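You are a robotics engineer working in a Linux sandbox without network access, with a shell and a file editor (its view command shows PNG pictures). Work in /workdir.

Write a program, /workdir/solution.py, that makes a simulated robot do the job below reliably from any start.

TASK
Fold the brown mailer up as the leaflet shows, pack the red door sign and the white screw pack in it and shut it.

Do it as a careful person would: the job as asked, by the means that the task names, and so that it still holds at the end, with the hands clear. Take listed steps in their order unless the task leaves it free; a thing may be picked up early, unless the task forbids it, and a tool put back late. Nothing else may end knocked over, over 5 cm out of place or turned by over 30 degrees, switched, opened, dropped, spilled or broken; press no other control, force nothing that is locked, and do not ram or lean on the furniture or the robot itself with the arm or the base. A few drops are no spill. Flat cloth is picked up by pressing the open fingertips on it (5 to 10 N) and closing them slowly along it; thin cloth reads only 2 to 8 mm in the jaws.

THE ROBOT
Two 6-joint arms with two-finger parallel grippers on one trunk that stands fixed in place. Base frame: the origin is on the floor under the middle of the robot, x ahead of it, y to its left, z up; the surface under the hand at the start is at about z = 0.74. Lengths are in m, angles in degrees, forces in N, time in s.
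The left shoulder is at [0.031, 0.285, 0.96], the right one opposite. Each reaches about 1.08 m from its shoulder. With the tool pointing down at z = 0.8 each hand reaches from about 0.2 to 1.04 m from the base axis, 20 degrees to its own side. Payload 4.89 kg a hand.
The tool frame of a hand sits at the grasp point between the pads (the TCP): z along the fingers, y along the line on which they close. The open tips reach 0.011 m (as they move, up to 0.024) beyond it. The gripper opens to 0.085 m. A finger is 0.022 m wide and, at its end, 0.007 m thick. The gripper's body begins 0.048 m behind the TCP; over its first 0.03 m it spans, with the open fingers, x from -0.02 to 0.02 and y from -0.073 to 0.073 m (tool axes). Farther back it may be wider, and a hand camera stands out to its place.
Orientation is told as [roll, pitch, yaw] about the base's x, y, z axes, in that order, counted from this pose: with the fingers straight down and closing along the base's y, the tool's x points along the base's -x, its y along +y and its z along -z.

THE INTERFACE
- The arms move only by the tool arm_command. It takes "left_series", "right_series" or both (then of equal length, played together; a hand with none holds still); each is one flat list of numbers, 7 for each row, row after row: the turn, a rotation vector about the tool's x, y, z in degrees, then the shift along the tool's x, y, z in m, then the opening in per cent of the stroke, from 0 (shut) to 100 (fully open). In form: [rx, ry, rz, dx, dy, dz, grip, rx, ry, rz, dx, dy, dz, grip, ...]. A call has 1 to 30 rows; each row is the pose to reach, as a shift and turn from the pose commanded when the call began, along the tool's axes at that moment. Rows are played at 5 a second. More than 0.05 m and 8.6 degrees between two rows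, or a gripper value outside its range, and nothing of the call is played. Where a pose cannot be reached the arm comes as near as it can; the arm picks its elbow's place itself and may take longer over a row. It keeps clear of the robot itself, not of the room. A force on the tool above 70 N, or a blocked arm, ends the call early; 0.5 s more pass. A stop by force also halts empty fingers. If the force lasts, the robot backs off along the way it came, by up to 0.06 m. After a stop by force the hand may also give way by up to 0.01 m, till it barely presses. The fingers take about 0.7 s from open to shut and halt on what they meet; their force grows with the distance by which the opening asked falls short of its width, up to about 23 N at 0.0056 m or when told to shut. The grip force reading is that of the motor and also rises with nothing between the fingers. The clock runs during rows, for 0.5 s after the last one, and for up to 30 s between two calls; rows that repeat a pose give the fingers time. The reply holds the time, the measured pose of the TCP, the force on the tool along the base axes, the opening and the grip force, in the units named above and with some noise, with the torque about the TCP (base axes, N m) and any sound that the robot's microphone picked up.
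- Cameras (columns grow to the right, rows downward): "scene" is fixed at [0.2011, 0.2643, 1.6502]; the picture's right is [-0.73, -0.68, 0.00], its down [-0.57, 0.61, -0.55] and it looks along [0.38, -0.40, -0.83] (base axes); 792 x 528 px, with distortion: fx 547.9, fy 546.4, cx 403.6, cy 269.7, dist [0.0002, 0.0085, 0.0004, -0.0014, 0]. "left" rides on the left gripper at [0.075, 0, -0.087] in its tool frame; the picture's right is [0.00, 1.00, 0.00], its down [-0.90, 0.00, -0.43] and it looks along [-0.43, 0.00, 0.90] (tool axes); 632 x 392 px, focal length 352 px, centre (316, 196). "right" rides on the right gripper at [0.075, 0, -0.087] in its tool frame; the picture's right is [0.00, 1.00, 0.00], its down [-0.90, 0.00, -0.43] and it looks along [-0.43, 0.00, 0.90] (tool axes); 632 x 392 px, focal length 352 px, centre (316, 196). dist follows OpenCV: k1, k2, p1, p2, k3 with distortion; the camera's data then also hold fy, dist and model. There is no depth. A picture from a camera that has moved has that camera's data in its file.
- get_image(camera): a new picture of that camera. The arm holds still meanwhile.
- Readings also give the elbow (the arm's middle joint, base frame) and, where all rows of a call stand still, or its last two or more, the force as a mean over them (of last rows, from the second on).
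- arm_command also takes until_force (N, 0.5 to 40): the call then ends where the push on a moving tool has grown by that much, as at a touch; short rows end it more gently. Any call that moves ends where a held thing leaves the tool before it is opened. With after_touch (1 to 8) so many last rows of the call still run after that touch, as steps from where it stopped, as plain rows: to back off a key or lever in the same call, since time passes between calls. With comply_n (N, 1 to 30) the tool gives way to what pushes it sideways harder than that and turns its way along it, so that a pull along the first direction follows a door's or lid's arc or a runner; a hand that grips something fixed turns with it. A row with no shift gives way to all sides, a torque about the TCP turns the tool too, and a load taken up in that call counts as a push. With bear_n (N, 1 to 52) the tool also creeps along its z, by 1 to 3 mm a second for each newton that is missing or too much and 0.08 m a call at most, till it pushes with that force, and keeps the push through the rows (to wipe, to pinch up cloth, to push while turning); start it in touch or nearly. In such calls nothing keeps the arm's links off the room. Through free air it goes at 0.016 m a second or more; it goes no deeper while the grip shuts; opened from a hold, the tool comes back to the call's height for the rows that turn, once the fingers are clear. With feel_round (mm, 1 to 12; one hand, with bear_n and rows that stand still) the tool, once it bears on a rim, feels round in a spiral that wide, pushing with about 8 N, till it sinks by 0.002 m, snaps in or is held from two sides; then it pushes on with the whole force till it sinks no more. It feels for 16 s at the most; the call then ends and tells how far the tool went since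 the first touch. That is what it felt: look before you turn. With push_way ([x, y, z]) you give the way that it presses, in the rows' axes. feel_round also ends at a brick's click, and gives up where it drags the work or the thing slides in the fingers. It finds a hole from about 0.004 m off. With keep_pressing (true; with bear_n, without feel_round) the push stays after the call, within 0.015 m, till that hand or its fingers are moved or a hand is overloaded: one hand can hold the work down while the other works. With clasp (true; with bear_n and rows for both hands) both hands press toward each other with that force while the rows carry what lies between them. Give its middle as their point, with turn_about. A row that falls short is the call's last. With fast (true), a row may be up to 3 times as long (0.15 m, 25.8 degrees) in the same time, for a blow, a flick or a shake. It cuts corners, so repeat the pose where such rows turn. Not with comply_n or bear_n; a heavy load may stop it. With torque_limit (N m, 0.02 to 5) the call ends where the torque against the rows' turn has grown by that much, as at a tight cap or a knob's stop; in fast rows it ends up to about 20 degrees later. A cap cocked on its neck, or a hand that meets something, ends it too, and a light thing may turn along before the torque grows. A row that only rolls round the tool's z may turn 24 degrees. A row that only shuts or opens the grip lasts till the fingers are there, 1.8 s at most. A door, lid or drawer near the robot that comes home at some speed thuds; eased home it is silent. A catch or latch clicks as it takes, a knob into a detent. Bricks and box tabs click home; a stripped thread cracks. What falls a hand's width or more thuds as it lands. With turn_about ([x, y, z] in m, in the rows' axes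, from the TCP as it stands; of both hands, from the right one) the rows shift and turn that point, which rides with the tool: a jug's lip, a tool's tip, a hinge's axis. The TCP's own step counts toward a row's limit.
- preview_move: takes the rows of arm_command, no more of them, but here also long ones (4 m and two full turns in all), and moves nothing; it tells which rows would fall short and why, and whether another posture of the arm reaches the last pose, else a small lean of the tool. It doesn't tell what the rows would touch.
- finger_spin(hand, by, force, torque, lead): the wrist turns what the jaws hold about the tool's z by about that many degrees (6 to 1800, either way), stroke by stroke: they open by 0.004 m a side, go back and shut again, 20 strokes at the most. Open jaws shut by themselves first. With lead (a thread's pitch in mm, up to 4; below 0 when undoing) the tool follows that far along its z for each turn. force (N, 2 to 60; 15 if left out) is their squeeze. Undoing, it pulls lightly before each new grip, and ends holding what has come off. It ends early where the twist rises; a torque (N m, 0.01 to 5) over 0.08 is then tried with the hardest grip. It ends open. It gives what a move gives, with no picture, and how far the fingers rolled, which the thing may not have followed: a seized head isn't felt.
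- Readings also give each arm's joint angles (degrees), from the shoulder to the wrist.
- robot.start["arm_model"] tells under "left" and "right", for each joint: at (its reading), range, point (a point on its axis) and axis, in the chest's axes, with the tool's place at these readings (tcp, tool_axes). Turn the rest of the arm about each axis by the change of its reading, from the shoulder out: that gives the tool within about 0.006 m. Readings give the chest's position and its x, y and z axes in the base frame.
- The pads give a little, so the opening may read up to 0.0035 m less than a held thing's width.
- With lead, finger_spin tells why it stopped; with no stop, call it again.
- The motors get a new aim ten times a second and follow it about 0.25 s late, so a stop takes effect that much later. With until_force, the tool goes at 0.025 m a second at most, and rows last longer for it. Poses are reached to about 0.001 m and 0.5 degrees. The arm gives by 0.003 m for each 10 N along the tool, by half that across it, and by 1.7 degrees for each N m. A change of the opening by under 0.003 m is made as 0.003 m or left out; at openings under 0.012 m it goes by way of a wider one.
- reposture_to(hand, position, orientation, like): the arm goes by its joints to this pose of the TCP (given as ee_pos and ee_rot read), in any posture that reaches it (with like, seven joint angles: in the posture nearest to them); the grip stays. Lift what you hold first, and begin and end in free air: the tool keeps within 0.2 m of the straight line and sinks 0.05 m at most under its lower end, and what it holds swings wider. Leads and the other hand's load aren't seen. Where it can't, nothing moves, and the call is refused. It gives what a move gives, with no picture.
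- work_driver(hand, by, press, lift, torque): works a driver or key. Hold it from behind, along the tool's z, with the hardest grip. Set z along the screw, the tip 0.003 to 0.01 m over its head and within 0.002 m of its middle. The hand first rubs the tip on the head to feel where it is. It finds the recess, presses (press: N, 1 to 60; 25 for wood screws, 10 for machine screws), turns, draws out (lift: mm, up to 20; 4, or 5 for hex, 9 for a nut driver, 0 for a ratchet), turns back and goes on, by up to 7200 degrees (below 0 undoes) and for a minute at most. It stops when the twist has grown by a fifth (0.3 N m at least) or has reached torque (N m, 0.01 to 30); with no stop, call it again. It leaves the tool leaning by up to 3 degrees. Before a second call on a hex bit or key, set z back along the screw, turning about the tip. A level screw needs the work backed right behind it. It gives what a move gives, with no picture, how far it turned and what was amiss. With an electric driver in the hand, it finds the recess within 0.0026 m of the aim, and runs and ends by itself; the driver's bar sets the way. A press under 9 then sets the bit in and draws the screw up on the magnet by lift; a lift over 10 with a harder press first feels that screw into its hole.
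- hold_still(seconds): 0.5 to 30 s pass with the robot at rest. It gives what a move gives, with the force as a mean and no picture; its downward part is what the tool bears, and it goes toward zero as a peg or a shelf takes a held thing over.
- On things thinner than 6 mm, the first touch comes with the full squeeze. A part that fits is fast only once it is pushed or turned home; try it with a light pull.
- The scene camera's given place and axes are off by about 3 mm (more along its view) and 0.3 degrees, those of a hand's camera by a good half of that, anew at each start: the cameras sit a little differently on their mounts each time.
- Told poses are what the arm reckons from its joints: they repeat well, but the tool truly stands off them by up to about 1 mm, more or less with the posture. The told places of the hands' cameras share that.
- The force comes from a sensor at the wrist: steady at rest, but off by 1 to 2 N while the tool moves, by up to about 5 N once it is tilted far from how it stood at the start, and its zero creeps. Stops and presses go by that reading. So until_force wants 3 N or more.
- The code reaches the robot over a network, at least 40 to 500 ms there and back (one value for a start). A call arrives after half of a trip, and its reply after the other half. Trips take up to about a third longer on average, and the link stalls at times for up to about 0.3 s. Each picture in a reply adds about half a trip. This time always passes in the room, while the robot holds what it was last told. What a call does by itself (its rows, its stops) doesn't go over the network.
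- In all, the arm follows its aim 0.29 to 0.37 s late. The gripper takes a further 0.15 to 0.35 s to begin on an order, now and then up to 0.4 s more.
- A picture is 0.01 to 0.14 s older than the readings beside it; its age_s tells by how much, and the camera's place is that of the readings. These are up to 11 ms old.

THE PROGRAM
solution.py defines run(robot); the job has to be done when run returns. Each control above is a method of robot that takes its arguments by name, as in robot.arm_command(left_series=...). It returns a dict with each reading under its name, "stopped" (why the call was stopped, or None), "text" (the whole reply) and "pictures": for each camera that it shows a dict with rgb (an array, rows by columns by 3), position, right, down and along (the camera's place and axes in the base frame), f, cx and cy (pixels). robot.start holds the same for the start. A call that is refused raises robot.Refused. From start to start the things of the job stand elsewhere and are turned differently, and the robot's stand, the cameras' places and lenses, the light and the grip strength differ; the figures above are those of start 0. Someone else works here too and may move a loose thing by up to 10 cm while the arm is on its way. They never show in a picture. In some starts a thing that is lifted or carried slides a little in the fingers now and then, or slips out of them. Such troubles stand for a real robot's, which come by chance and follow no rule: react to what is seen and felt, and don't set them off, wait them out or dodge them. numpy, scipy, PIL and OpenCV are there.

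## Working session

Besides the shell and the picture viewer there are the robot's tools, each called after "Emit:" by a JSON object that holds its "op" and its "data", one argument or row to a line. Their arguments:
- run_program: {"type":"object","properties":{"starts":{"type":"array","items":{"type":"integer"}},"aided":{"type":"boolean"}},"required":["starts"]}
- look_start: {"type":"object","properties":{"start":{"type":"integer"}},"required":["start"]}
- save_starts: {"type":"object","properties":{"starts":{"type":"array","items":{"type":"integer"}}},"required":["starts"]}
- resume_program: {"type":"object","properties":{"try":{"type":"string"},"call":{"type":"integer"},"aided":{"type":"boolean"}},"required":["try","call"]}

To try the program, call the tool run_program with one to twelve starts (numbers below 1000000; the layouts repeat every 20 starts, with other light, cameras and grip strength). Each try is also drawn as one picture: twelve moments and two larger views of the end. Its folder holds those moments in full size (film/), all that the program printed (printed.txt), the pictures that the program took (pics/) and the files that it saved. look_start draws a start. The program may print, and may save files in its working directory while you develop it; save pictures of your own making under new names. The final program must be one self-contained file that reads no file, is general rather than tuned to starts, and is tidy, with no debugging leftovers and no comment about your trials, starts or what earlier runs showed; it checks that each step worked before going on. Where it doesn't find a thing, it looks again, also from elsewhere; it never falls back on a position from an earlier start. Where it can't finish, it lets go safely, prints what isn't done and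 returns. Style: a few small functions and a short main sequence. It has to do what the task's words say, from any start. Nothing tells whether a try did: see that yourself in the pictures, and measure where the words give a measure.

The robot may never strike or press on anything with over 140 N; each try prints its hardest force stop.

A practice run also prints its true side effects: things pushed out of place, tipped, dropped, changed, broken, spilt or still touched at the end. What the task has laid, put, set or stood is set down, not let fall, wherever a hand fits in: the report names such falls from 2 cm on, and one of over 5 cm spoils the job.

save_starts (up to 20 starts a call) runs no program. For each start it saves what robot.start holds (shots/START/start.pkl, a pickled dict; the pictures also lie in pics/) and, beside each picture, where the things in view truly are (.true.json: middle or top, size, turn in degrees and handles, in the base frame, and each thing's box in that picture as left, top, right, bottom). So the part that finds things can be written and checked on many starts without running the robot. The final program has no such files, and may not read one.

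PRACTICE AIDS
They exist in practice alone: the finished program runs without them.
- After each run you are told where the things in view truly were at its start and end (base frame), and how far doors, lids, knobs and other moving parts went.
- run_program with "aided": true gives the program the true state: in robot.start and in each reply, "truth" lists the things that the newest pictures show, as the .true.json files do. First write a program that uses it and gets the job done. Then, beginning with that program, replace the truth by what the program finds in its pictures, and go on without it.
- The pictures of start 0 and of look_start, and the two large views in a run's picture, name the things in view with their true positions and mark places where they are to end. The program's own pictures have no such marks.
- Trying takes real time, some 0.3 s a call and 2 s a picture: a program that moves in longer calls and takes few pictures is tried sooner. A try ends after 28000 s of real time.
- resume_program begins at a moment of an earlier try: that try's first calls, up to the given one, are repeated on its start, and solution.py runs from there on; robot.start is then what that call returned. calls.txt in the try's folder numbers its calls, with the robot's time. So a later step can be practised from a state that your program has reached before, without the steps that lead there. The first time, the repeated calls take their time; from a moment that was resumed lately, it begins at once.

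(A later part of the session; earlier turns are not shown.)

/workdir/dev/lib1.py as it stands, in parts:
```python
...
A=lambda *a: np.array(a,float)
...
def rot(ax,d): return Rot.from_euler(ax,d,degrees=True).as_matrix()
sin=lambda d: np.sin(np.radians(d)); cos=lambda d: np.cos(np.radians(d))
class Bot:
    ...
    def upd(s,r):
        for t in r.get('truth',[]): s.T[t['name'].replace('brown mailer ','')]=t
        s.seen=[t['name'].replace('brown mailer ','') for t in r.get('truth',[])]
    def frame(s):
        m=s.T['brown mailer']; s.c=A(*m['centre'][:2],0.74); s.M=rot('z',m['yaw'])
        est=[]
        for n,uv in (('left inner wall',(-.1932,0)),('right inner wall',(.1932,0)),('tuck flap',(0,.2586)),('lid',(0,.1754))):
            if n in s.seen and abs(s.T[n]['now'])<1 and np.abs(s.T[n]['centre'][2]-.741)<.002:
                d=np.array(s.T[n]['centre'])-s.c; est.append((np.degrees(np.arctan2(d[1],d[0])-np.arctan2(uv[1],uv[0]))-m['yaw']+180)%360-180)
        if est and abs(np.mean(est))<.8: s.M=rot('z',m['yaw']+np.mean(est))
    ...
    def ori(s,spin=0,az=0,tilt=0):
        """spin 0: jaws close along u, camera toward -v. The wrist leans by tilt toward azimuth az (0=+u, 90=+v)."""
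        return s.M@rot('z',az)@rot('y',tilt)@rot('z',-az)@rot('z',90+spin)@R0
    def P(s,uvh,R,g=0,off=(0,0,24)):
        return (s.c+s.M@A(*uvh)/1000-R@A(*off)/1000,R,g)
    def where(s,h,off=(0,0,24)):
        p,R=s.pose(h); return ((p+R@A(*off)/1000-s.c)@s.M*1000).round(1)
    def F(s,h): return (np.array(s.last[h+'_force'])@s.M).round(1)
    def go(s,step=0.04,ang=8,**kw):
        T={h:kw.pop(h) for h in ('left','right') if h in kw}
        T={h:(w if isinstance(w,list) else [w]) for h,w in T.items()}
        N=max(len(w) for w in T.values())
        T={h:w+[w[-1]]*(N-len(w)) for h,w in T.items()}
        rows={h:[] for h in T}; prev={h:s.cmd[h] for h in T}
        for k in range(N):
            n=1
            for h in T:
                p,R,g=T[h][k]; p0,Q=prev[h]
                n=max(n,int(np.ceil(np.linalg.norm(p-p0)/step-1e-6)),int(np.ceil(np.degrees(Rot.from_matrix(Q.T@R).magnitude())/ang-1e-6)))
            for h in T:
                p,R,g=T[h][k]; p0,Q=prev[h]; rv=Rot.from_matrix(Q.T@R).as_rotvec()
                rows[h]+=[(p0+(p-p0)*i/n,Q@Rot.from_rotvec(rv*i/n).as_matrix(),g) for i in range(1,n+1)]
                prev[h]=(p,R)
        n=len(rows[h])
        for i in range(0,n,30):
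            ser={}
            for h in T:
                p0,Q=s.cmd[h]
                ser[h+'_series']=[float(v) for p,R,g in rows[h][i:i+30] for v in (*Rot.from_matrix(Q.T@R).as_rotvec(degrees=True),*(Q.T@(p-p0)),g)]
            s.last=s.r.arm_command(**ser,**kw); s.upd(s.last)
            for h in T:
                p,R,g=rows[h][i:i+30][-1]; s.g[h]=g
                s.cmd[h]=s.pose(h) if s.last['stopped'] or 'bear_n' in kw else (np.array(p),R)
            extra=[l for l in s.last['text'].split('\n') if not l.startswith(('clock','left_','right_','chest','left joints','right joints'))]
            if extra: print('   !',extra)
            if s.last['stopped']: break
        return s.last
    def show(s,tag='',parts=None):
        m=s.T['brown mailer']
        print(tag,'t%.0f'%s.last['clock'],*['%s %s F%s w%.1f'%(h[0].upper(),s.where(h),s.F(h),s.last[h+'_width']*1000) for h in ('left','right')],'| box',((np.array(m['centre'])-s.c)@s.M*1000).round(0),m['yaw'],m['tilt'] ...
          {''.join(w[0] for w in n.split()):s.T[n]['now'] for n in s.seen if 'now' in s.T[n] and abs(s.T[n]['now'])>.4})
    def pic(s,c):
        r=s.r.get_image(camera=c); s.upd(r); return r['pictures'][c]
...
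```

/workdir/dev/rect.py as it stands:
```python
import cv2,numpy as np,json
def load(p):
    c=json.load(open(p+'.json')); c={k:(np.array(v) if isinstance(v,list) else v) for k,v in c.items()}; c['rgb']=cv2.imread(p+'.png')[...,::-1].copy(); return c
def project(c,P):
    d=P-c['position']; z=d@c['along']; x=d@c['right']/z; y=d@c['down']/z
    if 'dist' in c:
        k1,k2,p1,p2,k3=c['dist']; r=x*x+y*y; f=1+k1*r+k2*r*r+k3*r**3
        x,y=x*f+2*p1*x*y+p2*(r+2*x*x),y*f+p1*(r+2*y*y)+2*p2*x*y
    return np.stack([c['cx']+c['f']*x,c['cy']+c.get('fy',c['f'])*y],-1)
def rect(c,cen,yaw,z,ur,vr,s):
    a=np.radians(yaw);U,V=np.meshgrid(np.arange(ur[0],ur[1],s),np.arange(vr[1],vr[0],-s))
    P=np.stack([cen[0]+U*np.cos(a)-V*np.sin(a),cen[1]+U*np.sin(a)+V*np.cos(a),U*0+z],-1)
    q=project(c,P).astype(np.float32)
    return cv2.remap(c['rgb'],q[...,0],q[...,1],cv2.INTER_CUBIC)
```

Emit:
{"op": "run_program", "data": {
  "starts": [3],
  "aided": true
}}

```text
start 3: the program ran to its end; ended at 106 s after 73 calls; force stops 0; side effects: none; picture: runs/008_start3/film.png
truly, at the start (base frame, m): brown mailer middle [0.486, -0.084, 0.741], turned -88.0 degrees; red door sign middle [0.502, 0.289, 0.748], turned 66.0 degrees; brown mailer inside top [0.49, -0.084, 0.743], turned -88.0 degrees; white screw pack middle [0.503, -0.363, 0.748], turned -127.0 degrees; brown mailer right inner wall middle [0.491, -0.278, 0.741], turned to 0.0 degrees (shut 90.0, open 0.0); brown mailer right wall top middle [0.491, -0.245, 0.741], turned to 0.0 degrees (shut 90.0, open 0.0); brown mailer left lid wing middle [0.66, 0.029, 0.741], turned to 0.0 degrees (shut 90.0, open 0.0); brown mailer right outer wall middle [0.49, -0.212, 0.741], turned to -0.0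 degrees (shut 90.0, open 0.0); brown mailer right back ear middle [0.577, -0.203, 0.741], turned to 0.0 degrees (shut 90.0, open 0.0); brown mailer left back ear middle [0.57, 0.039, 0.741], turned to 0.0 degrees (shut 90.0, open 0.0); brown mailer left inner wall middle [0.481, 0.109, 0.741], turned to 0.0 degrees (shut 90.0, open 0.0); brown mailer right front ear middle [0.402, -0.208, 0.741], turned to -0.0 degrees (shut 90.0, open 0.0); brown mailer right lid wing middle [0.666, -0.188, 0.741], turned to 0.0 degrees (shut 90.0, open 0.0); brown mailer left wall top middle [0.482, 0.076, 0.741], turned to 0.0 degrees (shut 90.0, open 0.0); brown mailer left outer wall middle [0.483, 0.044, 0.741], turned to -0.0 degrees (shut 90.0, open 0.0); orange t-shirt middle [0.647, -0.69, 0.775], its own corners (two of the hem, then the upper outer ends) [[0.567, -0.685, 0.742], [0.642, -0.667, 0.741], [0.664, -0.788, 0.741], [0.587, -0.617, 0.743]], the middle of its top edge [0.739, -0.742, 0.742], 17% lying open
truly, at the end (base frame, m): brown mailer middle [0.486, -0.084, 0.742], turned -88.0 degrees; red door sign middle [0.502, 0.289, 0.748], turned 66.0 degrees; brown mailer inside top [0.49, -0.084, 0.743], turned -88.0 degrees; white screw pack middle [0.503, -0.363, 0.748], turned -127.0 degrees; brown mailer right lid wing middle [0.666, -0.188, 0.742], turned to -0.0 degrees (shut 90.0, open 0.0); brown mailer right back ear middle [0.577, -0.203, 0.742], turned to 0.0 degrees (shut 90.0, open 0.0); brown mailer right inner wall middle [0.492, -0.277, 0.742], turned to -0.0 degrees (shut 90.0, open 0.0); brown mailer right wall top middle [0.491, -0.245, 0.742], turned to -0.0 degrees (shut 90.0, open 0.0); brown mailer right outer wall middle [0.49, -0.212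, 0.742], turned to -0.0 degrees (shut 90.0, open 0.0); brown mailer lid middle [0.661, -0.079, 0.742], turned to 0.0 degrees (shut 90.0, open 0.0); brown mailer back wall middle [0.575, -0.082, 0.742], turned to -0.0 degrees (shut 90.0, open 0.0); brown mailer tuck flap middle [0.745, -0.077, 0.742], turned to -0.0 degrees (shut 90.0, open 0.0); brown mailer right front ear middle [0.402, -0.208, 0.742], turned to -0.0 degrees (shut 90.0, open 0.0); brown mailer left lid wing middle [0.66, 0.029, 0.742], turned to -0.0 degrees (shut 90.0, open 0.0); brown mailer front wall middle [0.398, -0.087, 0.742], turned to 0.0 degrees (shut 90.0, open 0.0); brown mailer left back ear middle [0.57, 0.039, 0.741], turned to 0.0 degrees (shut 90.0, open 0.0)
truly, parts that move: brown mailer right inner wall turns from 90 (shut) to 0 (open) degrees: 0 at the start, 0 to 0 on the way, -0 at the end; brown mailer right wall top turns from 90 (shut) to 0 (open) degrees: 0 at the start, 0 to 0 on the way, -0 at the end; brown mailer left lid wing turns from 90 (shut) to 0 (open) degrees: 0 at the start, 0 to 0 on the way, -0 at the end; brown mailer right outer wall turns from 90 (shut) to 0 (open) degrees: -0 at the start, -0 to -0 on the way, -0 at the end; brown mailer right back ear turns from 90 (shut) to 0 (open) degrees: 0 at the start, 0 to 0 on the way, 0 at the end; brown mailer left back ear turns from 90 (shut) to 0 (open) degrees: 0 at the start, 0 to 0 on the way, 0 at the end; brown mailer left inner wall turns from 90 (shut) to 0 (open) degrees: 0 at the start, 0 to 0 on the way, 0 at the end; brown mailer right front ear turns from 90 (shut) to 0 (open) degrees: -0 at the start, -0 to -0 on the way, -0 at the end
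anged by as much as was asked; the commanded pose now lies on the row's line, as far along as the tool got"]
   ! ["stopped in row 8 (right hand): the force on the tool changed by as much as was asked; the commanded pose now lies on the row's line, as far along as the tool got"]
   ! ["stopped in row 7 (right hand): the force on the tool changed by as much as was asked; the commanded pose now lies on the row's line, as far along as the tool got"]
   ! ["stopped in row 6 (right hand): the force on the tool changed by as much as was asked; the commanded pose now lies on the row's line, as far along as the tool got"]
   ! ["stopped in row 5 (right hand): the force on the tool changed by as much as was asked; the commanded pose now lies on the row's line, as far along as the tool got"]
   ! ["stopped in row 3 (right hand): the force on the tool changed by as much as was asked; the commanded pose now lies on the row's line, as far along as the tool got"]
   ! ["stopped in row 8 (right hand): the force on the tool changed by as much as was asked; the commanded pose now lies on the row's line, as far along as the tool got"]
   ! ["stopped in row 9 (right hand): the force on the tool changed by as much as was asked; the commanded pose now lies on the row's line, as far along as the tool got"]
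   ! ["stopped in row 9 (right hand): the force on the tool changed by as much as was asked; the commanded pose now lies on the row's line, as far along as the tool got"]
   ! ["stopped in row 9 (right hand): the force on the tool changed by as much as was asked; the commanded pose now lies on the row's line, as far along as the tool got"]
   ! ["stopped in row 9 (right hand): the force on the tool changed by as much as was asked; the commanded pose now lies on the row's line, as far along as the tool got"]
0 0
   0 [-0.002, -0.003, 1.0] 23.8 1.3
   10 [0.002, -0.167, 0.986] 24.1 1.0
   20 [0.002, -0.342, 0.94] 23.6 1.0
   30 [-0.002, -0.505, 0.863] 22.8 1.1
   40 [0.002, -0.641, 0.767] 21.1 1.5
   50 [-0.0, -0.765, 0.644] 19.3 1.5
   60 [-0.0, -0.865, 0.502] 21.8 2.4
-90 0
   0 [-0.003, -0.0, 1.0] 23.6 1.5
   10 [-0.174, -0.0, 0.985] 25.1 0.8
   20 [-0.34, -0.0, 0.94] 25.8 0.8
   30 [-0.505, -0.0, 0.863] 25.9 0.9
   45 [-0.706, -0.0, 0.708] 24.5 1.5
   60 [-0.867, 0.002, 0.498] 21.3 2.1
0 100
   0 [0.003, -0.005, 1.0] 13.2 1.2
   5 [-0.002, -0.078, 0.997] 14.2 1.5
   15 [0.0, -0.252, 0.968] 21.8 1.8
   30 [-0.0, -0.503, 0.864] 32.2 1.7
   45 [-0.002, -0.707, 0.707] 40.1 2.1
```

```bash
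cd /workdir; sed -i "s/            if extra: print('   !',extra)/            extra=[l[:110] for l in extra if 'as much as was asked' not in l and 'so far' not in l]\n            if extra: print('   !',extra)/" dev/lib1.py; cat > dev/e1.py <<'EOF'
def run(robot):
    b=Bot(robot); b.frame()
    RL=b.ori(-90,180,30); ol=(11,0,20)
    def sh(t): print(t,b.where('right',o)[1:],b.F('right')[1:],b.T['front wall']['now'])
    for RR,g,o in ((b.ori(0,0,0),0,(-11,0,23.8)),(b.ori(90,-90,15),100,(0,42.6,10.6))):
        print('--',(RR.T@b.M[:,1]).round(2))
        if g==0: b.go(left=[b.P((-30,15,150),RL,60,ol),b.P((-30,15,15),RL,60,ol)],right=[b.P((30,-125,150),RR,g,o),b.P((30,-125,15),RR,g,o)])
        else: b.go(right=[b.P((50,-125,50),RR,g,o),b.P((50,-125,15),RR,g,o)])
        u=50 if g else 30; h0=.7 if g else 0
        b.go(left=b.P((-30,15,-10),RL,60,ol),right=b.P((u,-122,h0),RR,g,o),step=.005)
        b.pic('right')
        for v in (-118,-116.5,-115,-114,-113,-112,-111):
            b.go(right=b.P((u,v,h0),RR,g,o),step=.001); sh('edge')
            if b.F('right')[1]<-9: break
        L=-59-v
        for th in (1,2,3,5,10,20,30,45):
            b.go(right=b.P((u,-59-L*cos(th),h0+L*sin(th)),RR,g,o),step=.001); sh('th%d'%th)
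            if th>4 and b.T['front wall']['now']<1: break
        b.pic('right')
        b.go(right=b.P((u,-125,50),RR,g,o),step=.01); b.show('released')
        if b.T['front wall']['now']>2: break
EOF
cat dev/lib1.py dev/e1.py > solution.py
```

```text
(no output)
```

Emit:
{"op": "run_program", "data": {
  "starts": [3],
  "aided": true
}}

```text
start 3: the program ran to its end; ended at 48 s after 35 calls; force stops 0; side effects: mailer is still touched; picture: runs/009_start3/film.png
truly, at the start (base frame, m): brown mailer middle [0.486, -0.084, 0.741], turned -88.0 degrees; red door sign middle [0.502, 0.289, 0.748], turned 66.0 degrees; brown mailer inside top [0.49, -0.084, 0.743], turned -88.0 degrees; white screw pack middle [0.503, -0.363, 0.748], turned -127.0 degrees; brown mailer right inner wall middle [0.491, -0.278, 0.741], turned to 0.0 degrees (shut 90.0, open 0.0); brown mailer right wall top middle [0.491, -0.245, 0.741], turned to 0.0 degrees (shut 90.0, open 0.0); brown mailer left lid wing middle [0.66, 0.029, 0.741], turned to 0.0 degrees (shut 90.0, open 0.0); brown mailer right outer wall middle [0.49, -0.212, 0.741], turned to -0.0 degrees (shut 90.0, open 0.0); brown mailer right back ear middle [0.577, -0.203, 0.741], turned to 0.0 degrees (shut 90.0, open 0.0); brown mailer left back ear middle [0.57, 0.039, 0.741], turned to 0.0 degrees (shut 90.0, open 0.0); brown mailer left inner wall middle [0.481, 0.109, 0.741], turned to 0.0 degrees (shut 90.0, open 0.0); brown mailer right front ear middle [0.402, -0.208, 0.741], turned to -0.0 degrees (shut 90.0, open 0.0); brown mailer right lid wing middle [0.666, -0.188, 0.741], turned to 0.0 degrees (shut 90.0, open 0.0); brown mailer left wall top middle [0.482, 0.076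, 0.741], turned to 0.0 degrees (shut 90.0, open 0.0); brown mailer left outer wall middle [0.483, 0.044, 0.741], turned to -0.0 degrees (shut 90.0, open 0.0); orange t-shirt middle [0.647, -0.69, 0.775], its own corners (two of the hem, then the upper outer ends) [[0.567, -0.685, 0.742], [0.642, -0.667, 0.741], [0.664, -0.788, 0.741], [0.587, -0.617, 0.743]], the middle of its top edge [0.739, -0.742, 0.742], 17% lying open
truly, at the end (base frame, m): brown mailer middle [0.489, -0.085, 0.741], turned -88.0 degrees; red door sign middle [0.502, 0.289, 0.748], turned 66.0 degrees; brown mailer inside top [0.493, -0.085, 0.743], turned -88.0 degrees; white screw pack middle [0.503, -0.363, 0.748], turned -127.0 degrees; brown mailer back wall middle [0.578, -0.081, 0.742], turned to 0.0 degrees (shut 90.0, open 0.0); brown mailer front wall middle [0.401, -0.088, 0.742], turned to 0.1 degrees (shut 90.0, open 0.0); brown mailer right front ear middle [0.407, -0.209, 0.742], turned to 0.0 degrees (shut 90.0, open 0.0); brown mailer left outer wall middle [0.484, 0.043, 0.742], turned to 0.2 degrees (shut 90.0, open 0.0); brown mailer left back ear middle [0.571, 0.04, 0.742], turned to 0.0 degrees (shut 90.0, open 0.0); brown mailer left front ear middle [0.397, 0.033, 0.742], turned to 0.0 degrees (shut 90.0, open 0.0); brown mailer right outer wall middle [0.494, -0.213, 0.742], turned to 0.1 degrees (shut 90.0, open 0.0); brown mailer right wall top middle [0.495, -0.246, 0.742], turned to -0.0 degrees (shut 90.0, open 0.0); brown mailer lid middle [0.664, -0.078, 0.742], turned to -0.0 degrees (shut 90.0, open 0.0); brown mailer right back ear middle [0.581, -0.202, 0.742], turned to 0.0 degrees (shut 90.0, open 0.0); brown mailer left lid wing middle [0.661, 0.031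, 0.742], turned to -0.0 degrees (shut 90.0, open 0.0); brown mailer right inner wall middle [0.497, -0.278, 0.742], turned to -0.0 degrees (shut 90.0, open 0.0)
truly, parts that move: brown mailer right inner wall turns from 90 (shut) to 0 (open) degrees: 0 at the start, 0 to 0 on the way, -0 at the end; brown mailer right wall top turns from 90 (shut) to 0 (open) degrees: 0 at the start, 0 to 0 on the way, -0 at the end; brown mailer left lid wing turns from 90 (shut) to 0 (open) degrees: 0 at the start, 0 to 0 on the way, -0 at the end; brown mailer right outer wall turns from 90 (shut) to 0 (open) degrees: -0 at the start, -0 to 0.1 on the way, 0.1 at the end; brown mailer right back ear turns from 90 (shut) to 0 (open) degrees: 0 at the start, 0 to 0 on the way, 0 at the end; brown mailer left back ear turns from 90 (shut) to 0 (open) degrees: 0 at the start, 0 to 0 on the way, 0 at the end; brown mailer left inner wall turns from 90 (shut) to 0 (open) degrees: 0 at the start, 0 to 0 on the way, -0 at the end; brown mailer right front ear turns from 90 (shut) to 0 (open) degrees: -0 at the start, -0 to -0 on the way, 0 at the end
-- [-1.  0.  0.]
edge [-118.9    0.7] [-0.2  0.3] 0.0
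edge [-117.8    0.1] [-2.   0.7] 0.0
edge [-117.7    0. ] [-5.3  1. ] 0.0
edge [-117.4    0. ] [-6.5  1.7] 0.0
edge [-116.8    0.1] [-8.8  2.4] 0.0
edge [-116.2    0.1] [-11.1   2.6] 0.0
th1 [-115.7    0.5] [-9.   0.4] 0.4
th2 [-115.7    0.9] [-8.8  0.5] 0.7
th3 [-115.5    2.4] [-8.2 -0.4] 2.1
th5 [-115.6    3.5] [-8.  -0.6] 3.3
th10 [-114.8    8.2] [-8.1 -1.2] 7.4
th20 [-109.9   18. ] [ 0.1 -0.2] 0.0
released t24 L [-18.4  17.1   4.9] F[-1.7 -1.8 29. ] w53.3 R [  30.3 -136.8   50.5] F[-0.1  0.8  0.4] w0.0 | box [1. 2. 1.] -88.0 0 {}
-- [-0.   -0.97  0.26]
edge [-119.     1.2] [0.9 2.4] 0.0
edge [-117.2    1.4] [ 1.1 -0.3] 0.0
edge [-115.8    1.2] [1. 2.] 0.0
edge [-115.1    1.3] [ 0.9 -0.4] 0.0
edge [-114.3    1.2] [-0.6  2.2] 0.0
edge [-114.     1.2] [-3.8  2.9] 0.0
edge [-113.9    1.1] [-4.1  0.5] 0.0
th1 [-113.9    1.1] [-4.6  0.8] 0.0
th2 [-113.9    1.7] [-4.5 -0.5] 0.6
th3 [-113.9    3.4] [-3.2 -0.8] 1.9
th5 [-113.4    4.5] [-4.4 -1.1] 3.2
th10 [-113.     9.6] [-4.2 -2.5] 8.0
th20 [-108.4   19.2] [ 1.1 -0.3] 0.1
released t48 L [-18.1  17.    4.8] F[-1.5 -1.7 29.9] w53.6 R [ 50.7 -81.4  48.3] F[ 0.   1.  -0.6] w85.3 | box [1. 3. 1.] -88.0 0 {}
```

```bash
cd /workdir; cat > dev/e1.py <<'EOF'
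def run(robot):
    b=Bot(robot); b.frame()
    RL=b.ori(-90,180,30); ol=(11,0,20)
    nm='right front ear'
    def sh(t): print(t,b.where('right',o)[[0,2]],b.F('right')[[0,2]],b.T[nm]['now'],b.T['front wall']['now'])
    RR,g,o=b.ori(90,0,0),0,(-11,0,23.8)
    v=-82
    b.go(left=[b.P((-50,-15,150),RL,60,ol),b.P((-50,-15,15),RL,60,ol)],right=[b.P((155,v,150),RR,g,o),b.P((155,v,15),RR,g,o)])
    b.go(left=b.P((-50,-15,-10),RL,60,ol),right=b.P((153,v,0),RR,g,o),step=.005)
    b.pic('right')
    for u in (149,147.5,146,145,144,143):
        b.go(right=b.P((u,v,0),RR,g,o),step=.001); sh('edge')
        if b.F('right')[0]>5: break
    L=u-95
    arc=lambda th,L=L: b.P((95+L*cos(th),v,L*sin(th)),RR,g,o)
    t0=0
    for th in (10,20,30,45,60):
        b.go(right=[arc(t) for t in np.linspace(t0,th,5)[1:]]); sh('th%d'%th); t0=th
    b.go(right=b.P((150,v,40),RR,g,o),step=.01); sh('released')
    b.pic('right')
    for th in (75,90,105,120,135,150):
        w=[arc(30,52),arc(50,45)]+[arc(t,40) for t in np.linspace(60,th,6)]
        if th>90: w=w[:2]+[b.P((95+40*cos(t),v,40*sin(t)+4),RR,g,o) for t in np.linspace(60,th,6)]
        b.go(right=w,step=.01); sh('to%d'%th)
        b.go(right=w[::-1],step=.01); sh('   released')
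    b.last=robot.hold_still(seconds=20); b.upd(b.last); sh('later')
    b.pic('right')
EOF
cat dev/lib1.py dev/e1.py > solution.py
```

```text
(no output)
```

Emit:
{"op": "run_program", "data": {
  "starts": [3],
  "aided": true
}}

```text
start 3: the program ran to its end; ended at 76 s after 26 calls; force stops 0; side effects: mailer is still touched; picture: runs/010_start3/film.png
truly, at the start (base frame, m): brown mailer middle [0.486, -0.084, 0.741], turned -88.0 degrees; red door sign middle [0.502, 0.289, 0.748], turned 66.0 degrees; brown mailer inside top [0.49, -0.084, 0.743], turned -88.0 degrees; white screw pack middle [0.503, -0.363, 0.748], turned -127.0 degrees; brown mailer right inner wall middle [0.491, -0.278, 0.741], turned to 0.0 degrees (shut 90.0, open 0.0); brown mailer right wall top middle [0.491, -0.245, 0.741], turned to 0.0 degrees (shut 90.0, open 0.0); brown mailer left lid wing middle [0.66, 0.029, 0.741], turned to 0.0 degrees (shut 90.0, open 0.0); brown mailer right outer wall middle [0.49, -0.212, 0.741], turned to -0.0 degrees (shut 90.0, open 0.0); brown mailer right back ear middle [0.577, -0.203, 0.741], turned to 0.0 degrees (shut 90.0, open 0.0); brown mailer left back ear middle [0.57, 0.039, 0.741], turned to 0.0 degrees (shut 90.0, open 0.0); brown mailer left inner wall middle [0.481, 0.109, 0.741], turned to 0.0 degrees (shut 90.0, open 0.0); brown mailer right front ear middle [0.402, -0.208, 0.741], turned to -0.0 degrees (shut 90.0, open 0.0); brown mailer right lid wing middle [0.666, -0.188, 0.741], turned to 0.0 degrees (shut 90.0, open 0.0); brown mailer left wall top middle [0.482, 0.076, 0.741], turned to 0.0 degrees (shut 90.0, open 0.0); brown mailer left outer wall middle [0.483, 0.044, 0.741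], turned to -0.0 degrees (shut 90.0, open 0.0); orange t-shirt middle [0.647, -0.69, 0.775], its own corners (two of the hem, then the upper outer ends) [[0.567, -0.685, 0.742], [0.642, -0.667, 0.741], [0.664, -0.788, 0.741], [0.587, -0.617, 0.743]], the middle of its top edge [0.739, -0.742, 0.742], 17% lying open
truly, at the end (base frame, m): brown mailer middle [0.487, -0.085, 0.741], turned -88.0 degrees; red door sign middle [0.502, 0.289, 0.748], turned 66.0 degrees; brown mailer inside top [0.491, -0.084, 0.743], turned -88.0 degrees; white screw pack middle [0.503, -0.363, 0.748], turned -127.0 degrees; brown mailer right front ear middle [0.403, -0.205, 0.753], turned to 25.4 degrees (shut 90.0, open 0.0); brown mailer left outer wall middle [0.483, 0.043, 0.742], turned to 0.1 degrees (shut 90.0, open 0.0); brown mailer front wall middle [0.398, -0.087, 0.742], turned to 0.1 degrees (shut 90.0, open 0.0); brown mailer right wall top middle [0.491, -0.245, 0.742], turned to -0.0 degrees (shut 90.0, open 0.0); brown mailer right outer wall middle [0.49, -0.212, 0.742], turned to 0.0 degrees (shut 90.0, open 0.0); brown mailer left front ear middle [0.396, 0.034, 0.742], turned to 0.0 degrees (shut 90.0, open 0.0); brown mailer right inner wall middle [0.492, -0.278, 0.742], turned to -0.0 degrees (shut 90.0, open 0.0); brown mailer back wall middle [0.575, -0.082, 0.742], turned to 0.0 degrees (shut 90.0, open 0.0); brown mailer left back ear middle [0.57, 0.039, 0.742], turned to 0.0 degrees (shut 90.0, open 0.0); brown mailer right back ear middle [0.577, -0.203, 0.742], turned to -0.0 degrees (shut 90.0, open 0.0); brown mailer lid middle [0.662, -0.08, 0.742], turned to -0.0 degrees (shut 90.0, open 0.0); brown mailer left lid wing middle [0.66, 0.029,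 0.741], turned to 0.0 degrees (shut 90.0, open 0.0)
truly, parts that move: brown mailer right inner wall turns from 90 (shut) to 0 (open) degrees: 0 at the start, 0 to 0 on the way, -0 at the end; brown mailer right wall top turns from 90 (shut) to 0 (open) degrees: 0 at the start, 0 to 0 on the way, -0 at the end; brown mailer left lid wing turns from 90 (shut) to 0 (open) degrees: 0 at the start, 0 to 0 on the way, 0 at the end; brown mailer right outer wall turns from 90 (shut) to 0 (open) degrees: -0 at the start, -0 to -0 on the way, 0 at the end; brown mailer right back ear turns from 90 (shut) to 0 (open) degrees: 0 at the start, 0 to 0 on the way, -0 at the end; brown mailer left back ear turns from 90 (shut) to 0 (open) degrees: 0 at the start, 0 to 0 on the way, 0 at the end; brown mailer left inner wall turns from 90 (shut) to 0 (open) degrees: 0 at the start, 0 to 0 on the way, -0 at the end; brown mailer right front ear turns from 90 (shut) to 0 (open) degrees: -0 at the start, -0 to 60.8 on the way, 25.4 at the end
edge [150.3   0.3] [4.1 0.1] 0.3 0.0
edge [150.2   0.3] [8.3 0.5] 0.3 0.0
th10 [149.5   9.4] [7.4 0.7] 9.8 0.0
th20 [147.5  18.2] [8.  1.9] 19.4 0.0
th30 [143.4  27.6] [8.4 4.4] 29.8 0.0
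th45 [134.4  39.2] [7.  6.2] 45.1 0.0
th60 [122.6  48.6] [5.3 7.8] 60.8 0.0
released [149.7  40.1] [-0.9  0.4] 27.4 0.0
to75 [105.7  38.7] [0.1 0.1] 26.9 0.0
   released [140.1  26.6] [-0.3  0.7] 25.5 0.0
to90 [95.1 40.5] [0.4 0.3] 25.5 0.0
   released [140.1  26.3] [-0.3  0.5] 25.4 0.0
to105 [84.7 43.4] [ 0.  -0.1] 25.4 0.0
   released [140.3  26.4] [-0.4  0.5] 25.4 0.0
to120 [75.3 39.2] [0.4 0.2] 25.4 0.0
   released [140.1  26.5] [-0.7  0.6] 25.4 0.0
to135 [66.6 32.9] [0.1 0.6] 25.4 0.0
   released [139.8  26.4] [-0.3  0.5] 25.4 0.0
to150 [60.6 24.1] [0.  0.6] 25.4 0.0
   released [140.5  26.7] [-0.3  0.1] 25.4 0.0
later [140.6  26.7] [-0.6  0.4] 25.4 0.1
```

```bash
cd /workdir; sed -n 8,14p runs/010_start3/calls.txt; cat > dev/e1.py <<'EOF'
def run(robot):
    b=Bot(robot); b.pic('right'); b.c=A(.4865,-.0845,.74); b.M=rot('z',-88.2)
    nm='right front ear'
    def sh(t): print(t,b.where('right',o)[[0,2]],b.F('right')[[0,2]],b.T[nm]['now'],b.T['front wall']['now'])
    RR,g,o=b.ori(90,0,25),0,(-11,0,23.8)
    v=-82
    P=lambda u,h: b.P((u,v,h),RR,g,o)
    b.go(right=[P(165,45),P(160,14)],step=.01)
    for th in (75,90,105,120,135,150,165,175):
        w=[P(150,14),P(125,18)]+[P(95+35*cos(t)+1.5*sin(t),max(35*sin(t)+1.4-1.5*cos(t),0)) for t in np.linspace(60,th,6)]
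        b.go(right=w,step=.01); sh('to%d'%th)
        b.go(right=w[::-1],step=.01); sh('   released')
    b.last=robot.hold_still(seconds=20); b.upd(b.last); sh('later')
    b.last=robot.hold_still(seconds=30); b.upd(b.last); sh('later')
    b.pic('right')
EOF
cat dev/lib1.py dev/e1.py > solution.py
```

```text
8 13.8 s arm_command
9 15.4 s arm_command
10 17.0 s arm_command
11 18.4 s arm_command
12 18.6 s get_image
13 21.6 s arm_command
14 24.2 s arm_command
```

Emit:
{"op": "resume_program", "data": {
  "try": "010_start3",
  "call": 11,
  "aided": true
}}

```text
start 3: the program ran to its end; ended at 127 s after 21 calls; force stops 0; side effects: mailer is still touched; picture: runs/011_start3/film.png
truly, at the start (base frame, m): brown mailer middle [0.486, -0.084, 0.741], turned -88.0 degrees; red door sign middle [0.502, 0.289, 0.748], turned 66.0 degrees; brown mailer inside top [0.49, -0.084, 0.743], turned -88.0 degrees; white screw pack middle [0.503, -0.363, 0.748], turned -127.0 degrees; brown mailer right inner wall middle [0.491, -0.278, 0.741], turned to 0.0 degrees (shut 90.0, open 0.0); brown mailer right wall top middle [0.491, -0.245, 0.741], turned to 0.0 degrees (shut 90.0, open 0.0); brown mailer left lid wing middle [0.66, 0.029, 0.741], turned to 0.0 degrees (shut 90.0, open 0.0); brown mailer right outer wall middle [0.49, -0.212, 0.741], turned to -0.0 degrees (shut 90.0, open 0.0); brown mailer right back ear middle [0.577, -0.203, 0.741], turned to 0.0 degrees (shut 90.0, open 0.0); brown mailer left back ear middle [0.57, 0.039, 0.741], turned to 0.0 degrees (shut 90.0, open 0.0); brown mailer left inner wall middle [0.481, 0.109, 0.741], turned to 0.0 degrees (shut 90.0, open 0.0); brown mailer right front ear middle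 [0.402, -0.208, 0.741], turned to -0.0 degrees (shut 90.0, open 0.0); brown mailer right lid wing middle [0.666, -0.188, 0.741], turned to 0.0 degrees (shut 90.0, open 0.0); brown mailer left wall top middle [0.482, 0.076, 0.741], turned to 0.0 degrees (shut 90.0, open 0.0); brown mailer left outer wall middle [0.483, 0.044, 0.741], turned to -0.0 degrees (shut 90.0, open 0.0); orange t-shirt middle [0.647, -0.69, 0.775], its own corners (two of the hem, then the upper outer ends) [[0.567, -0.685, 0.742], [0.642, -0.667, 0.741], [0.664, -0.788, 0.741], [0.587, -0.617, 0.743]], the middle of its top edge [0.739, -0.742, 0.742], 17% lying open
truly, at the end (base frame, m): brown mailer middle [0.487, -0.085, 0.741], turned -88.0 degrees; red door sign middle [0.502, 0.289, 0.748], turned 66.0 degrees; brown mailer inside top [0.491, -0.085, 0.743], turned -88.0 degrees; white screw pack middle [0.503, -0.363, 0.748], turned -127.0 degrees; brown mailer right front ear middle [0.402, -0.179, 0.768], turned to 95.6 degrees (shut 90.0, open 0.0); brown mailer left outer wall middle [0.483, 0.043, 0.742], turned to 0.1 degrees (shut 90.0, open 0.0); brown mailer right wall top middle [0.491, -0.245, 0.742], turned to -0.0 degrees (shut 90.0, open 0.0); brown mailer right inner wall middle [0.492, -0.278, 0.742], turned to -0.0 degrees (shut 90.0, open 0.0); brown mailer front wall middle [0.399, -0.087, 0.742], turned to 0.0 degrees (shut 90.0, open 0.0); brown mailer right outer wall middle [0.49, -0.213, 0.742], turned to 0.0 degrees (shut 90.0, open 0.0); brown mailer left front ear middle [0.396, 0.034, 0.742], turned to 0.0 degrees (shut 90.0, open 0.0); brown mailer back wall middle [0.575, -0.082, 0.742], turned to 0.0 degrees (shut 90.0, open 0.0); brown mailer left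 back ear middle [0.571, 0.039, 0.742], turned to 0.0 degrees (shut 90.0, open 0.0); brown mailer right back ear middle [0.577, -0.203, 0.742], turned to -0.0 degrees (shut 90.0, open 0.0); brown mailer lid middle [0.662, -0.08, 0.742], turned to -0.0 degrees (shut 90.0, open 0.0); brown mailer left lid wing middle [0.66, 0.029, 0.741], turned to 0.0 degrees (shut 90.0, open 0.0)
truly, parts that move: brown mailer right inner wall turns from 90 (shut) to 0 (open) degrees: 0 at the start, 0 to 0 on the way, -0 at the end; brown mailer right wall top turns from 90 (shut) to 0 (open) degrees: 0 at the start, 0 to 0 on the way, -0 at the end; brown mailer left lid wing turns from 90 (shut) to 0 (open) degrees: 0 at the start, 0 to 0 on the way, 0 at the end; brown mailer right outer wall turns from 90 (shut) to 0 (open) degrees: -0 at the start, -0 to -0 on the way, 0 at the end; brown mailer right back ear turns from 90 (shut) to 0 (open) degrees: 0 at the start, 0 to 0 on the way, -0 at the end; brown mailer left back ear turns from 90 (shut) to 0 (open) degrees: 0 at the start, 0 to 0 on the way, 0 at the end; brown mailer left inner wall turns from 90 (shut) to 0 (open) degrees: 0 at the start, 0 to 0 on the way, -0 at the end; brown mailer right front ear turns from 90 (shut) to 0 (open) degrees: -0 at the start, -0 to 172 on the way, 95.6 at the end
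to75 [105.7  35.2] [ 0.6 -0.6] 73.6 0.2
   released [150.   13.9] [-0.5  0.5] 35.9 0.2
to90 [96.7 36.3] [0.5 0.5] 88.7 0.2
   released [150.   13.7] [-1.4  0.2] 43.8 0.2
to105 [87.8 35.3] [0.6 0. ] 103.6 0.2
   released [150.1  13.5] [-0.8  0.6] 51.8 0.2
to120 [78.8 32. ] [0.2 0.2] 119.9 0.2
   released [150.2  14.4] [-1.1  0.5] 60.2 0.2
to135 [72.1 27.4] [0.  0.9] 133.5 0.0
   released [149.9  13.6] [-0.9 -0.1] 68.2 0.0
to150 [66.  20.7] [0.2 1.1] 148.6 0.0
   released [150.1  14.2] [-0.4  0.1] 76.9 0.0
to165 [62.7 13.8] [2.6 4.6] 172.0 0.0
   released [150.2  14. ] [-1.  0.] 90.1 0.0
to175 [63.1 13. ] [ 8.4 23.6] 172.0 0.0
   released [150.2  14. ] [-0.8  0.4] 95.6 0.0
later [150.2  14.1] [-0.6  0.7] 95.6 0.0
later [150.2  14.1] [-0.6  0.6] 95.6 0.0
```

```bash
cd /workdir; cat > dev/e1.py <<'EOF'
def run(robot):
    b=Bot(robot); b.pic('right'); b.c=A(.4865,-.0845,.74); b.M=rot('z',-88.2)
    nm='right front ear'
    def sh(t): print(t,b.where('right',o)[[0,2]],b.F('right')[[0,2]],b.T[nm]['now'],b.T['front wall']['now'])
    def wait(t): b.last=robot.hold_still(seconds=t); b.upd(b.last)
    RR,g,o=b.ori(90,0,25),0,(-11,0,23.8)
    v=-82
    P=lambda u,h: b.P((u,v,h),RR,g,o)
    b.go(right=[P(165,45),P(160,14)],step=.01)
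    wait(2); sh('free')
    for th,T in ((120,0),(120,0),(120,5),(120,30),(120,30)):
        w=[P(150,14),P(125,18)]+[P(95+35*cos(t)+1.5*sin(t),max(35*sin(t)+1.4-1.5*cos(t),0)) for t in np.linspace(60,th,6)]
        b.go(right=w,step=.01)
        if T: wait(T)
        sh('to%d wait%d'%(th,T))
        b.go(right=w[::-1],step=.01); sh('   released')
    # bend back
    R2=b.ori(90,0,0); o=(11,0,23.8)
    Q=lambda u,h: b.P((u,v,h),R2,g,o)
    b.go(right=[P(170,80),Q(90,80),Q(90,40)])
    for th in (45,30,15,2):
        w=[Q(95+38*cos(t)-1.5*sin(t),38*sin(t)+1.4+1.5*cos(t)) for t in np.linspace(90,th,6)]
        b.go(right=w,step=.01); wait(2); sh('back to%d'%th)
        b.go(right=w[::-1],step=.01); sh('   released')
    wait(20); sh('later')
EOF
cat dev/lib1.py dev/e1.py > solution.py
```

```text
(no output)
```

Emit:
{"op": "resume_program", "data": {
  "try": "010_start3",
  "call": 11,
  "aided": true
}}

```text
start 3: the program ran to its end; ended at 173 s after 30 calls; force stops 0; side effects: mailer is still touched; picture: runs/012_start3/film.png
truly, at the start (base frame, m): brown mailer middle [0.486, -0.084, 0.741], turned -88.0 degrees; red door sign middle [0.502, 0.289, 0.748], turned 66.0 degrees; brown mailer inside top [0.49, -0.084, 0.743], turned -88.0 degrees; white screw pack middle [0.503, -0.363, 0.748], turned -127.0 degrees; brown mailer right inner wall middle [0.491, -0.278, 0.741], turned to 0.0 degrees (shut 90.0, open 0.0); brown mailer right wall top middle [0.491, -0.245, 0.741], turned to 0.0 degrees (shut 90.0, open 0.0); brown mailer left lid wing middle [0.66, 0.029, 0.741], turned to 0.0 degrees (shut 90.0, open 0.0); brown mailer right outer wall middle [0.49, -0.212, 0.741], turned to -0.0 degrees (shut 90.0, open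 0.0); brown mailer right back ear middle [0.577, -0.203, 0.741], turned to 0.0 degrees (shut 90.0, open 0.0); brown mailer left back ear middle [0.57, 0.039, 0.741], turned to 0.0 degrees (shut 90.0, open 0.0); brown mailer left inner wall middle [0.481, 0.109, 0.741], turned to 0.0 degrees (shut 90.0, open 0.0); brown mailer right front ear middle [0.402, -0.208, 0.741], turned to -0.0 degrees (shut 90.0, open 0.0); brown mailer right lid wing middle [0.666, -0.188, 0.741], turned to 0.0 degrees (shut 90.0, open 0.0); brown mailer left wall top middle [0.482, 0.076, 0.741], turned to 0.0 degrees (shut 90.0, open 0.0); brown mailer left outer wall middle [0.483, 0.044, 0.741], turned to -0.0 degrees (shut 90.0, open 0.0); orange t-shirt middle [0.647, -0.69, 0.775], its own corners (two of the hem, then the upper outer ends) [[0.567, -0.685, 0.742], [0.642, -0.667, 0.741], [0.664, -0.788, 0.741], [0.587, -0.617, 0.743]], the middle of its top edge [0.739, -0.742, 0.742], 17% lying open
truly, at the end (base frame, m): brown mailer middle [0.487, -0.085, 0.741], turned -88.0 degrees; red door sign middle [0.502, 0.289, 0.748], turned 66.0 degrees; brown mailer inside top [0.491, -0.085, 0.743], turned -88.0 degrees; white screw pack middle [0.503, -0.363, 0.748], turned -127.0 degrees; brown mailer right front ear middle [0.403, -0.206, 0.751], turned to 22.0 degrees (shut 90.0, open 0.0); brown mailer left outer wall middle [0.483, 0.043, 0.742], turned to 0.1 degrees (shut 90.0, open 0.0); brown mailer front wall middle [0.399, -0.087, 0.742], turned to 0.0 degrees (shut 90.0, open 0.0); brown mailer left front ear middle [0.397, 0.034, 0.742], turned to 0.0 degrees (shut 90.0, open 0.0); brown mailer right outer wall middle [0.49, -0.213, 0.742], turned to 0.0 degrees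 (shut 90.0, open 0.0); brown mailer back wall middle [0.576, -0.082, 0.742], turned to 0.0 degrees (shut 90.0, open 0.0); brown mailer left back ear middle [0.571, 0.039, 0.742], turned to 0.0 degrees (shut 90.0, open 0.0); brown mailer right wall top middle [0.491, -0.245, 0.742], turned to -0.0 degrees (shut 90.0, open 0.0); brown mailer right inner wall middle [0.492, -0.278, 0.742], turned to -0.0 degrees (shut 90.0, open 0.0); brown mailer right back ear middle [0.577, -0.203, 0.742], turned to -0.0 degrees (shut 90.0, open 0.0); brown mailer lid middle [0.662, -0.08, 0.742], turned to -0.0 degrees (shut 90.0, open 0.0); brown mailer left lid wing middle [0.661, 0.029, 0.741], turned to 0.0 degrees (shut 90.0, open 0.0)
truly, parts that move: brown mailer right inner wall turns from 90 (shut) to 0 (open) degrees: 0 at the start, 0 to 0 on the way, -0 at the end; brown mailer right wall top turns from 90 (shut) to 0 (open) degrees: 0 at the start, 0 to 0 on the way, -0 at the end; brown mailer left lid wing turns from 90 (shut) to 0 (open) degrees: 0 at the start, 0 to 0 on the way, 0 at the end; brown mailer right outer wall turns from 90 (shut) to 0 (open) degrees: -0 at the start, -0 to -0 on the way, 0 at the end; brown mailer right back ear turns from 90 (shut) to 0 (open) degrees: 0 at the start, 0 to 0 on the way, -0 at the end; brown mailer left back ear turns from 90 (shut) to 0 (open) degrees: 0 at the start, 0 to 0 on the way, 0 at the end; brown mailer left inner wall turns from 90 (shut) to 0 (open) degrees: 0 at the start, 0 to 0 on the way, 0 at the end; brown mailer right front ear turns from 90 (shut) to 0 (open) degrees: -0 at the start, -0 to 119 on the way, 22 at the end
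free [160.7  14.3] [-1.   0.4] 27.4 0.0
to120 wait0 [79.3 32.2] [0.5 0.7] 118.5 0.0
   released [149.9  14.4] [-1.  -0.1] 59.8 0.0
to120 wait0 [79.4 32.9] [0.5 0.2] 118.1 0.0
   released [150.1  14.3] [-0.9 -0.4] 62.8 0.0
to120 wait5 [79.4 32.4] [0.3 1.3] 118.5 0.0
   released [150.1  13.9] [-0.7  0.6] 69.1 0.0
to120 wait30 [79.2 32.5] [0.4 0.6] 118.7 0.0
   released [150.3  14.4] [-0.8  0.1] 70.0 0.0
to120 wait30 [78.9 32.8] [0.7 0.3] 118.8 0.0
   released [150.1  14.5] [-0.3  0.2] 70.1 0.0
back to45 [121.   29.6] [-0.3  1.1] 44.7 0.0
   released [93.9 39.2] [0.2 0.5] 56.1 0.0
back to30 [127.9  22.1] [-0.3  1. ] 29.9 0.0
   released [93.3 39. ] [0.2 0.4] 49.3 0.0
back to15 [131.7  12.7] [0.1 1.2] 15.2 0.0
   released [93.3 39.1] [0.  0.6] 34.5 0.0
back to2 [133.3   4.7] [0.3 1.3] 2.7 0.0
   released [94.1 39. ] [-0.2  0.6] 22.0 0.0
later [94.2 39. ] [0.3 0.6] 22.0 0.0
```

```bash
cd /workdir; python3 -c "
import sys;sys.path.insert(0,'dev')
from rect import *
out=[]
s=.004
for i in range(20):
    c=load(f'shots/{i}/pics/000_scene')
    im=rect(c,[0,0],-90,.74,(-.8,.8),(.1,1.05),s)[...,::-1].copy()
    for x in (.2,.4,.6,.8,1.0):
        for y in np.arange(-.8,.81,.2): cv2.circle(im,(int((.8-y)/s),int((1.05-x)/s)),1,(0,255,255),-1)
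    cv2.putText(im,str(i),(5,20),0,.7,(0,0,255),2)
    out.append(im[:237,:400])
cv2.imwrite('pics/a.png',np.vstack([np.hstack(out[4*j:4*j+4]) for j in range(5)]))
"
```

```text
(no output)
```

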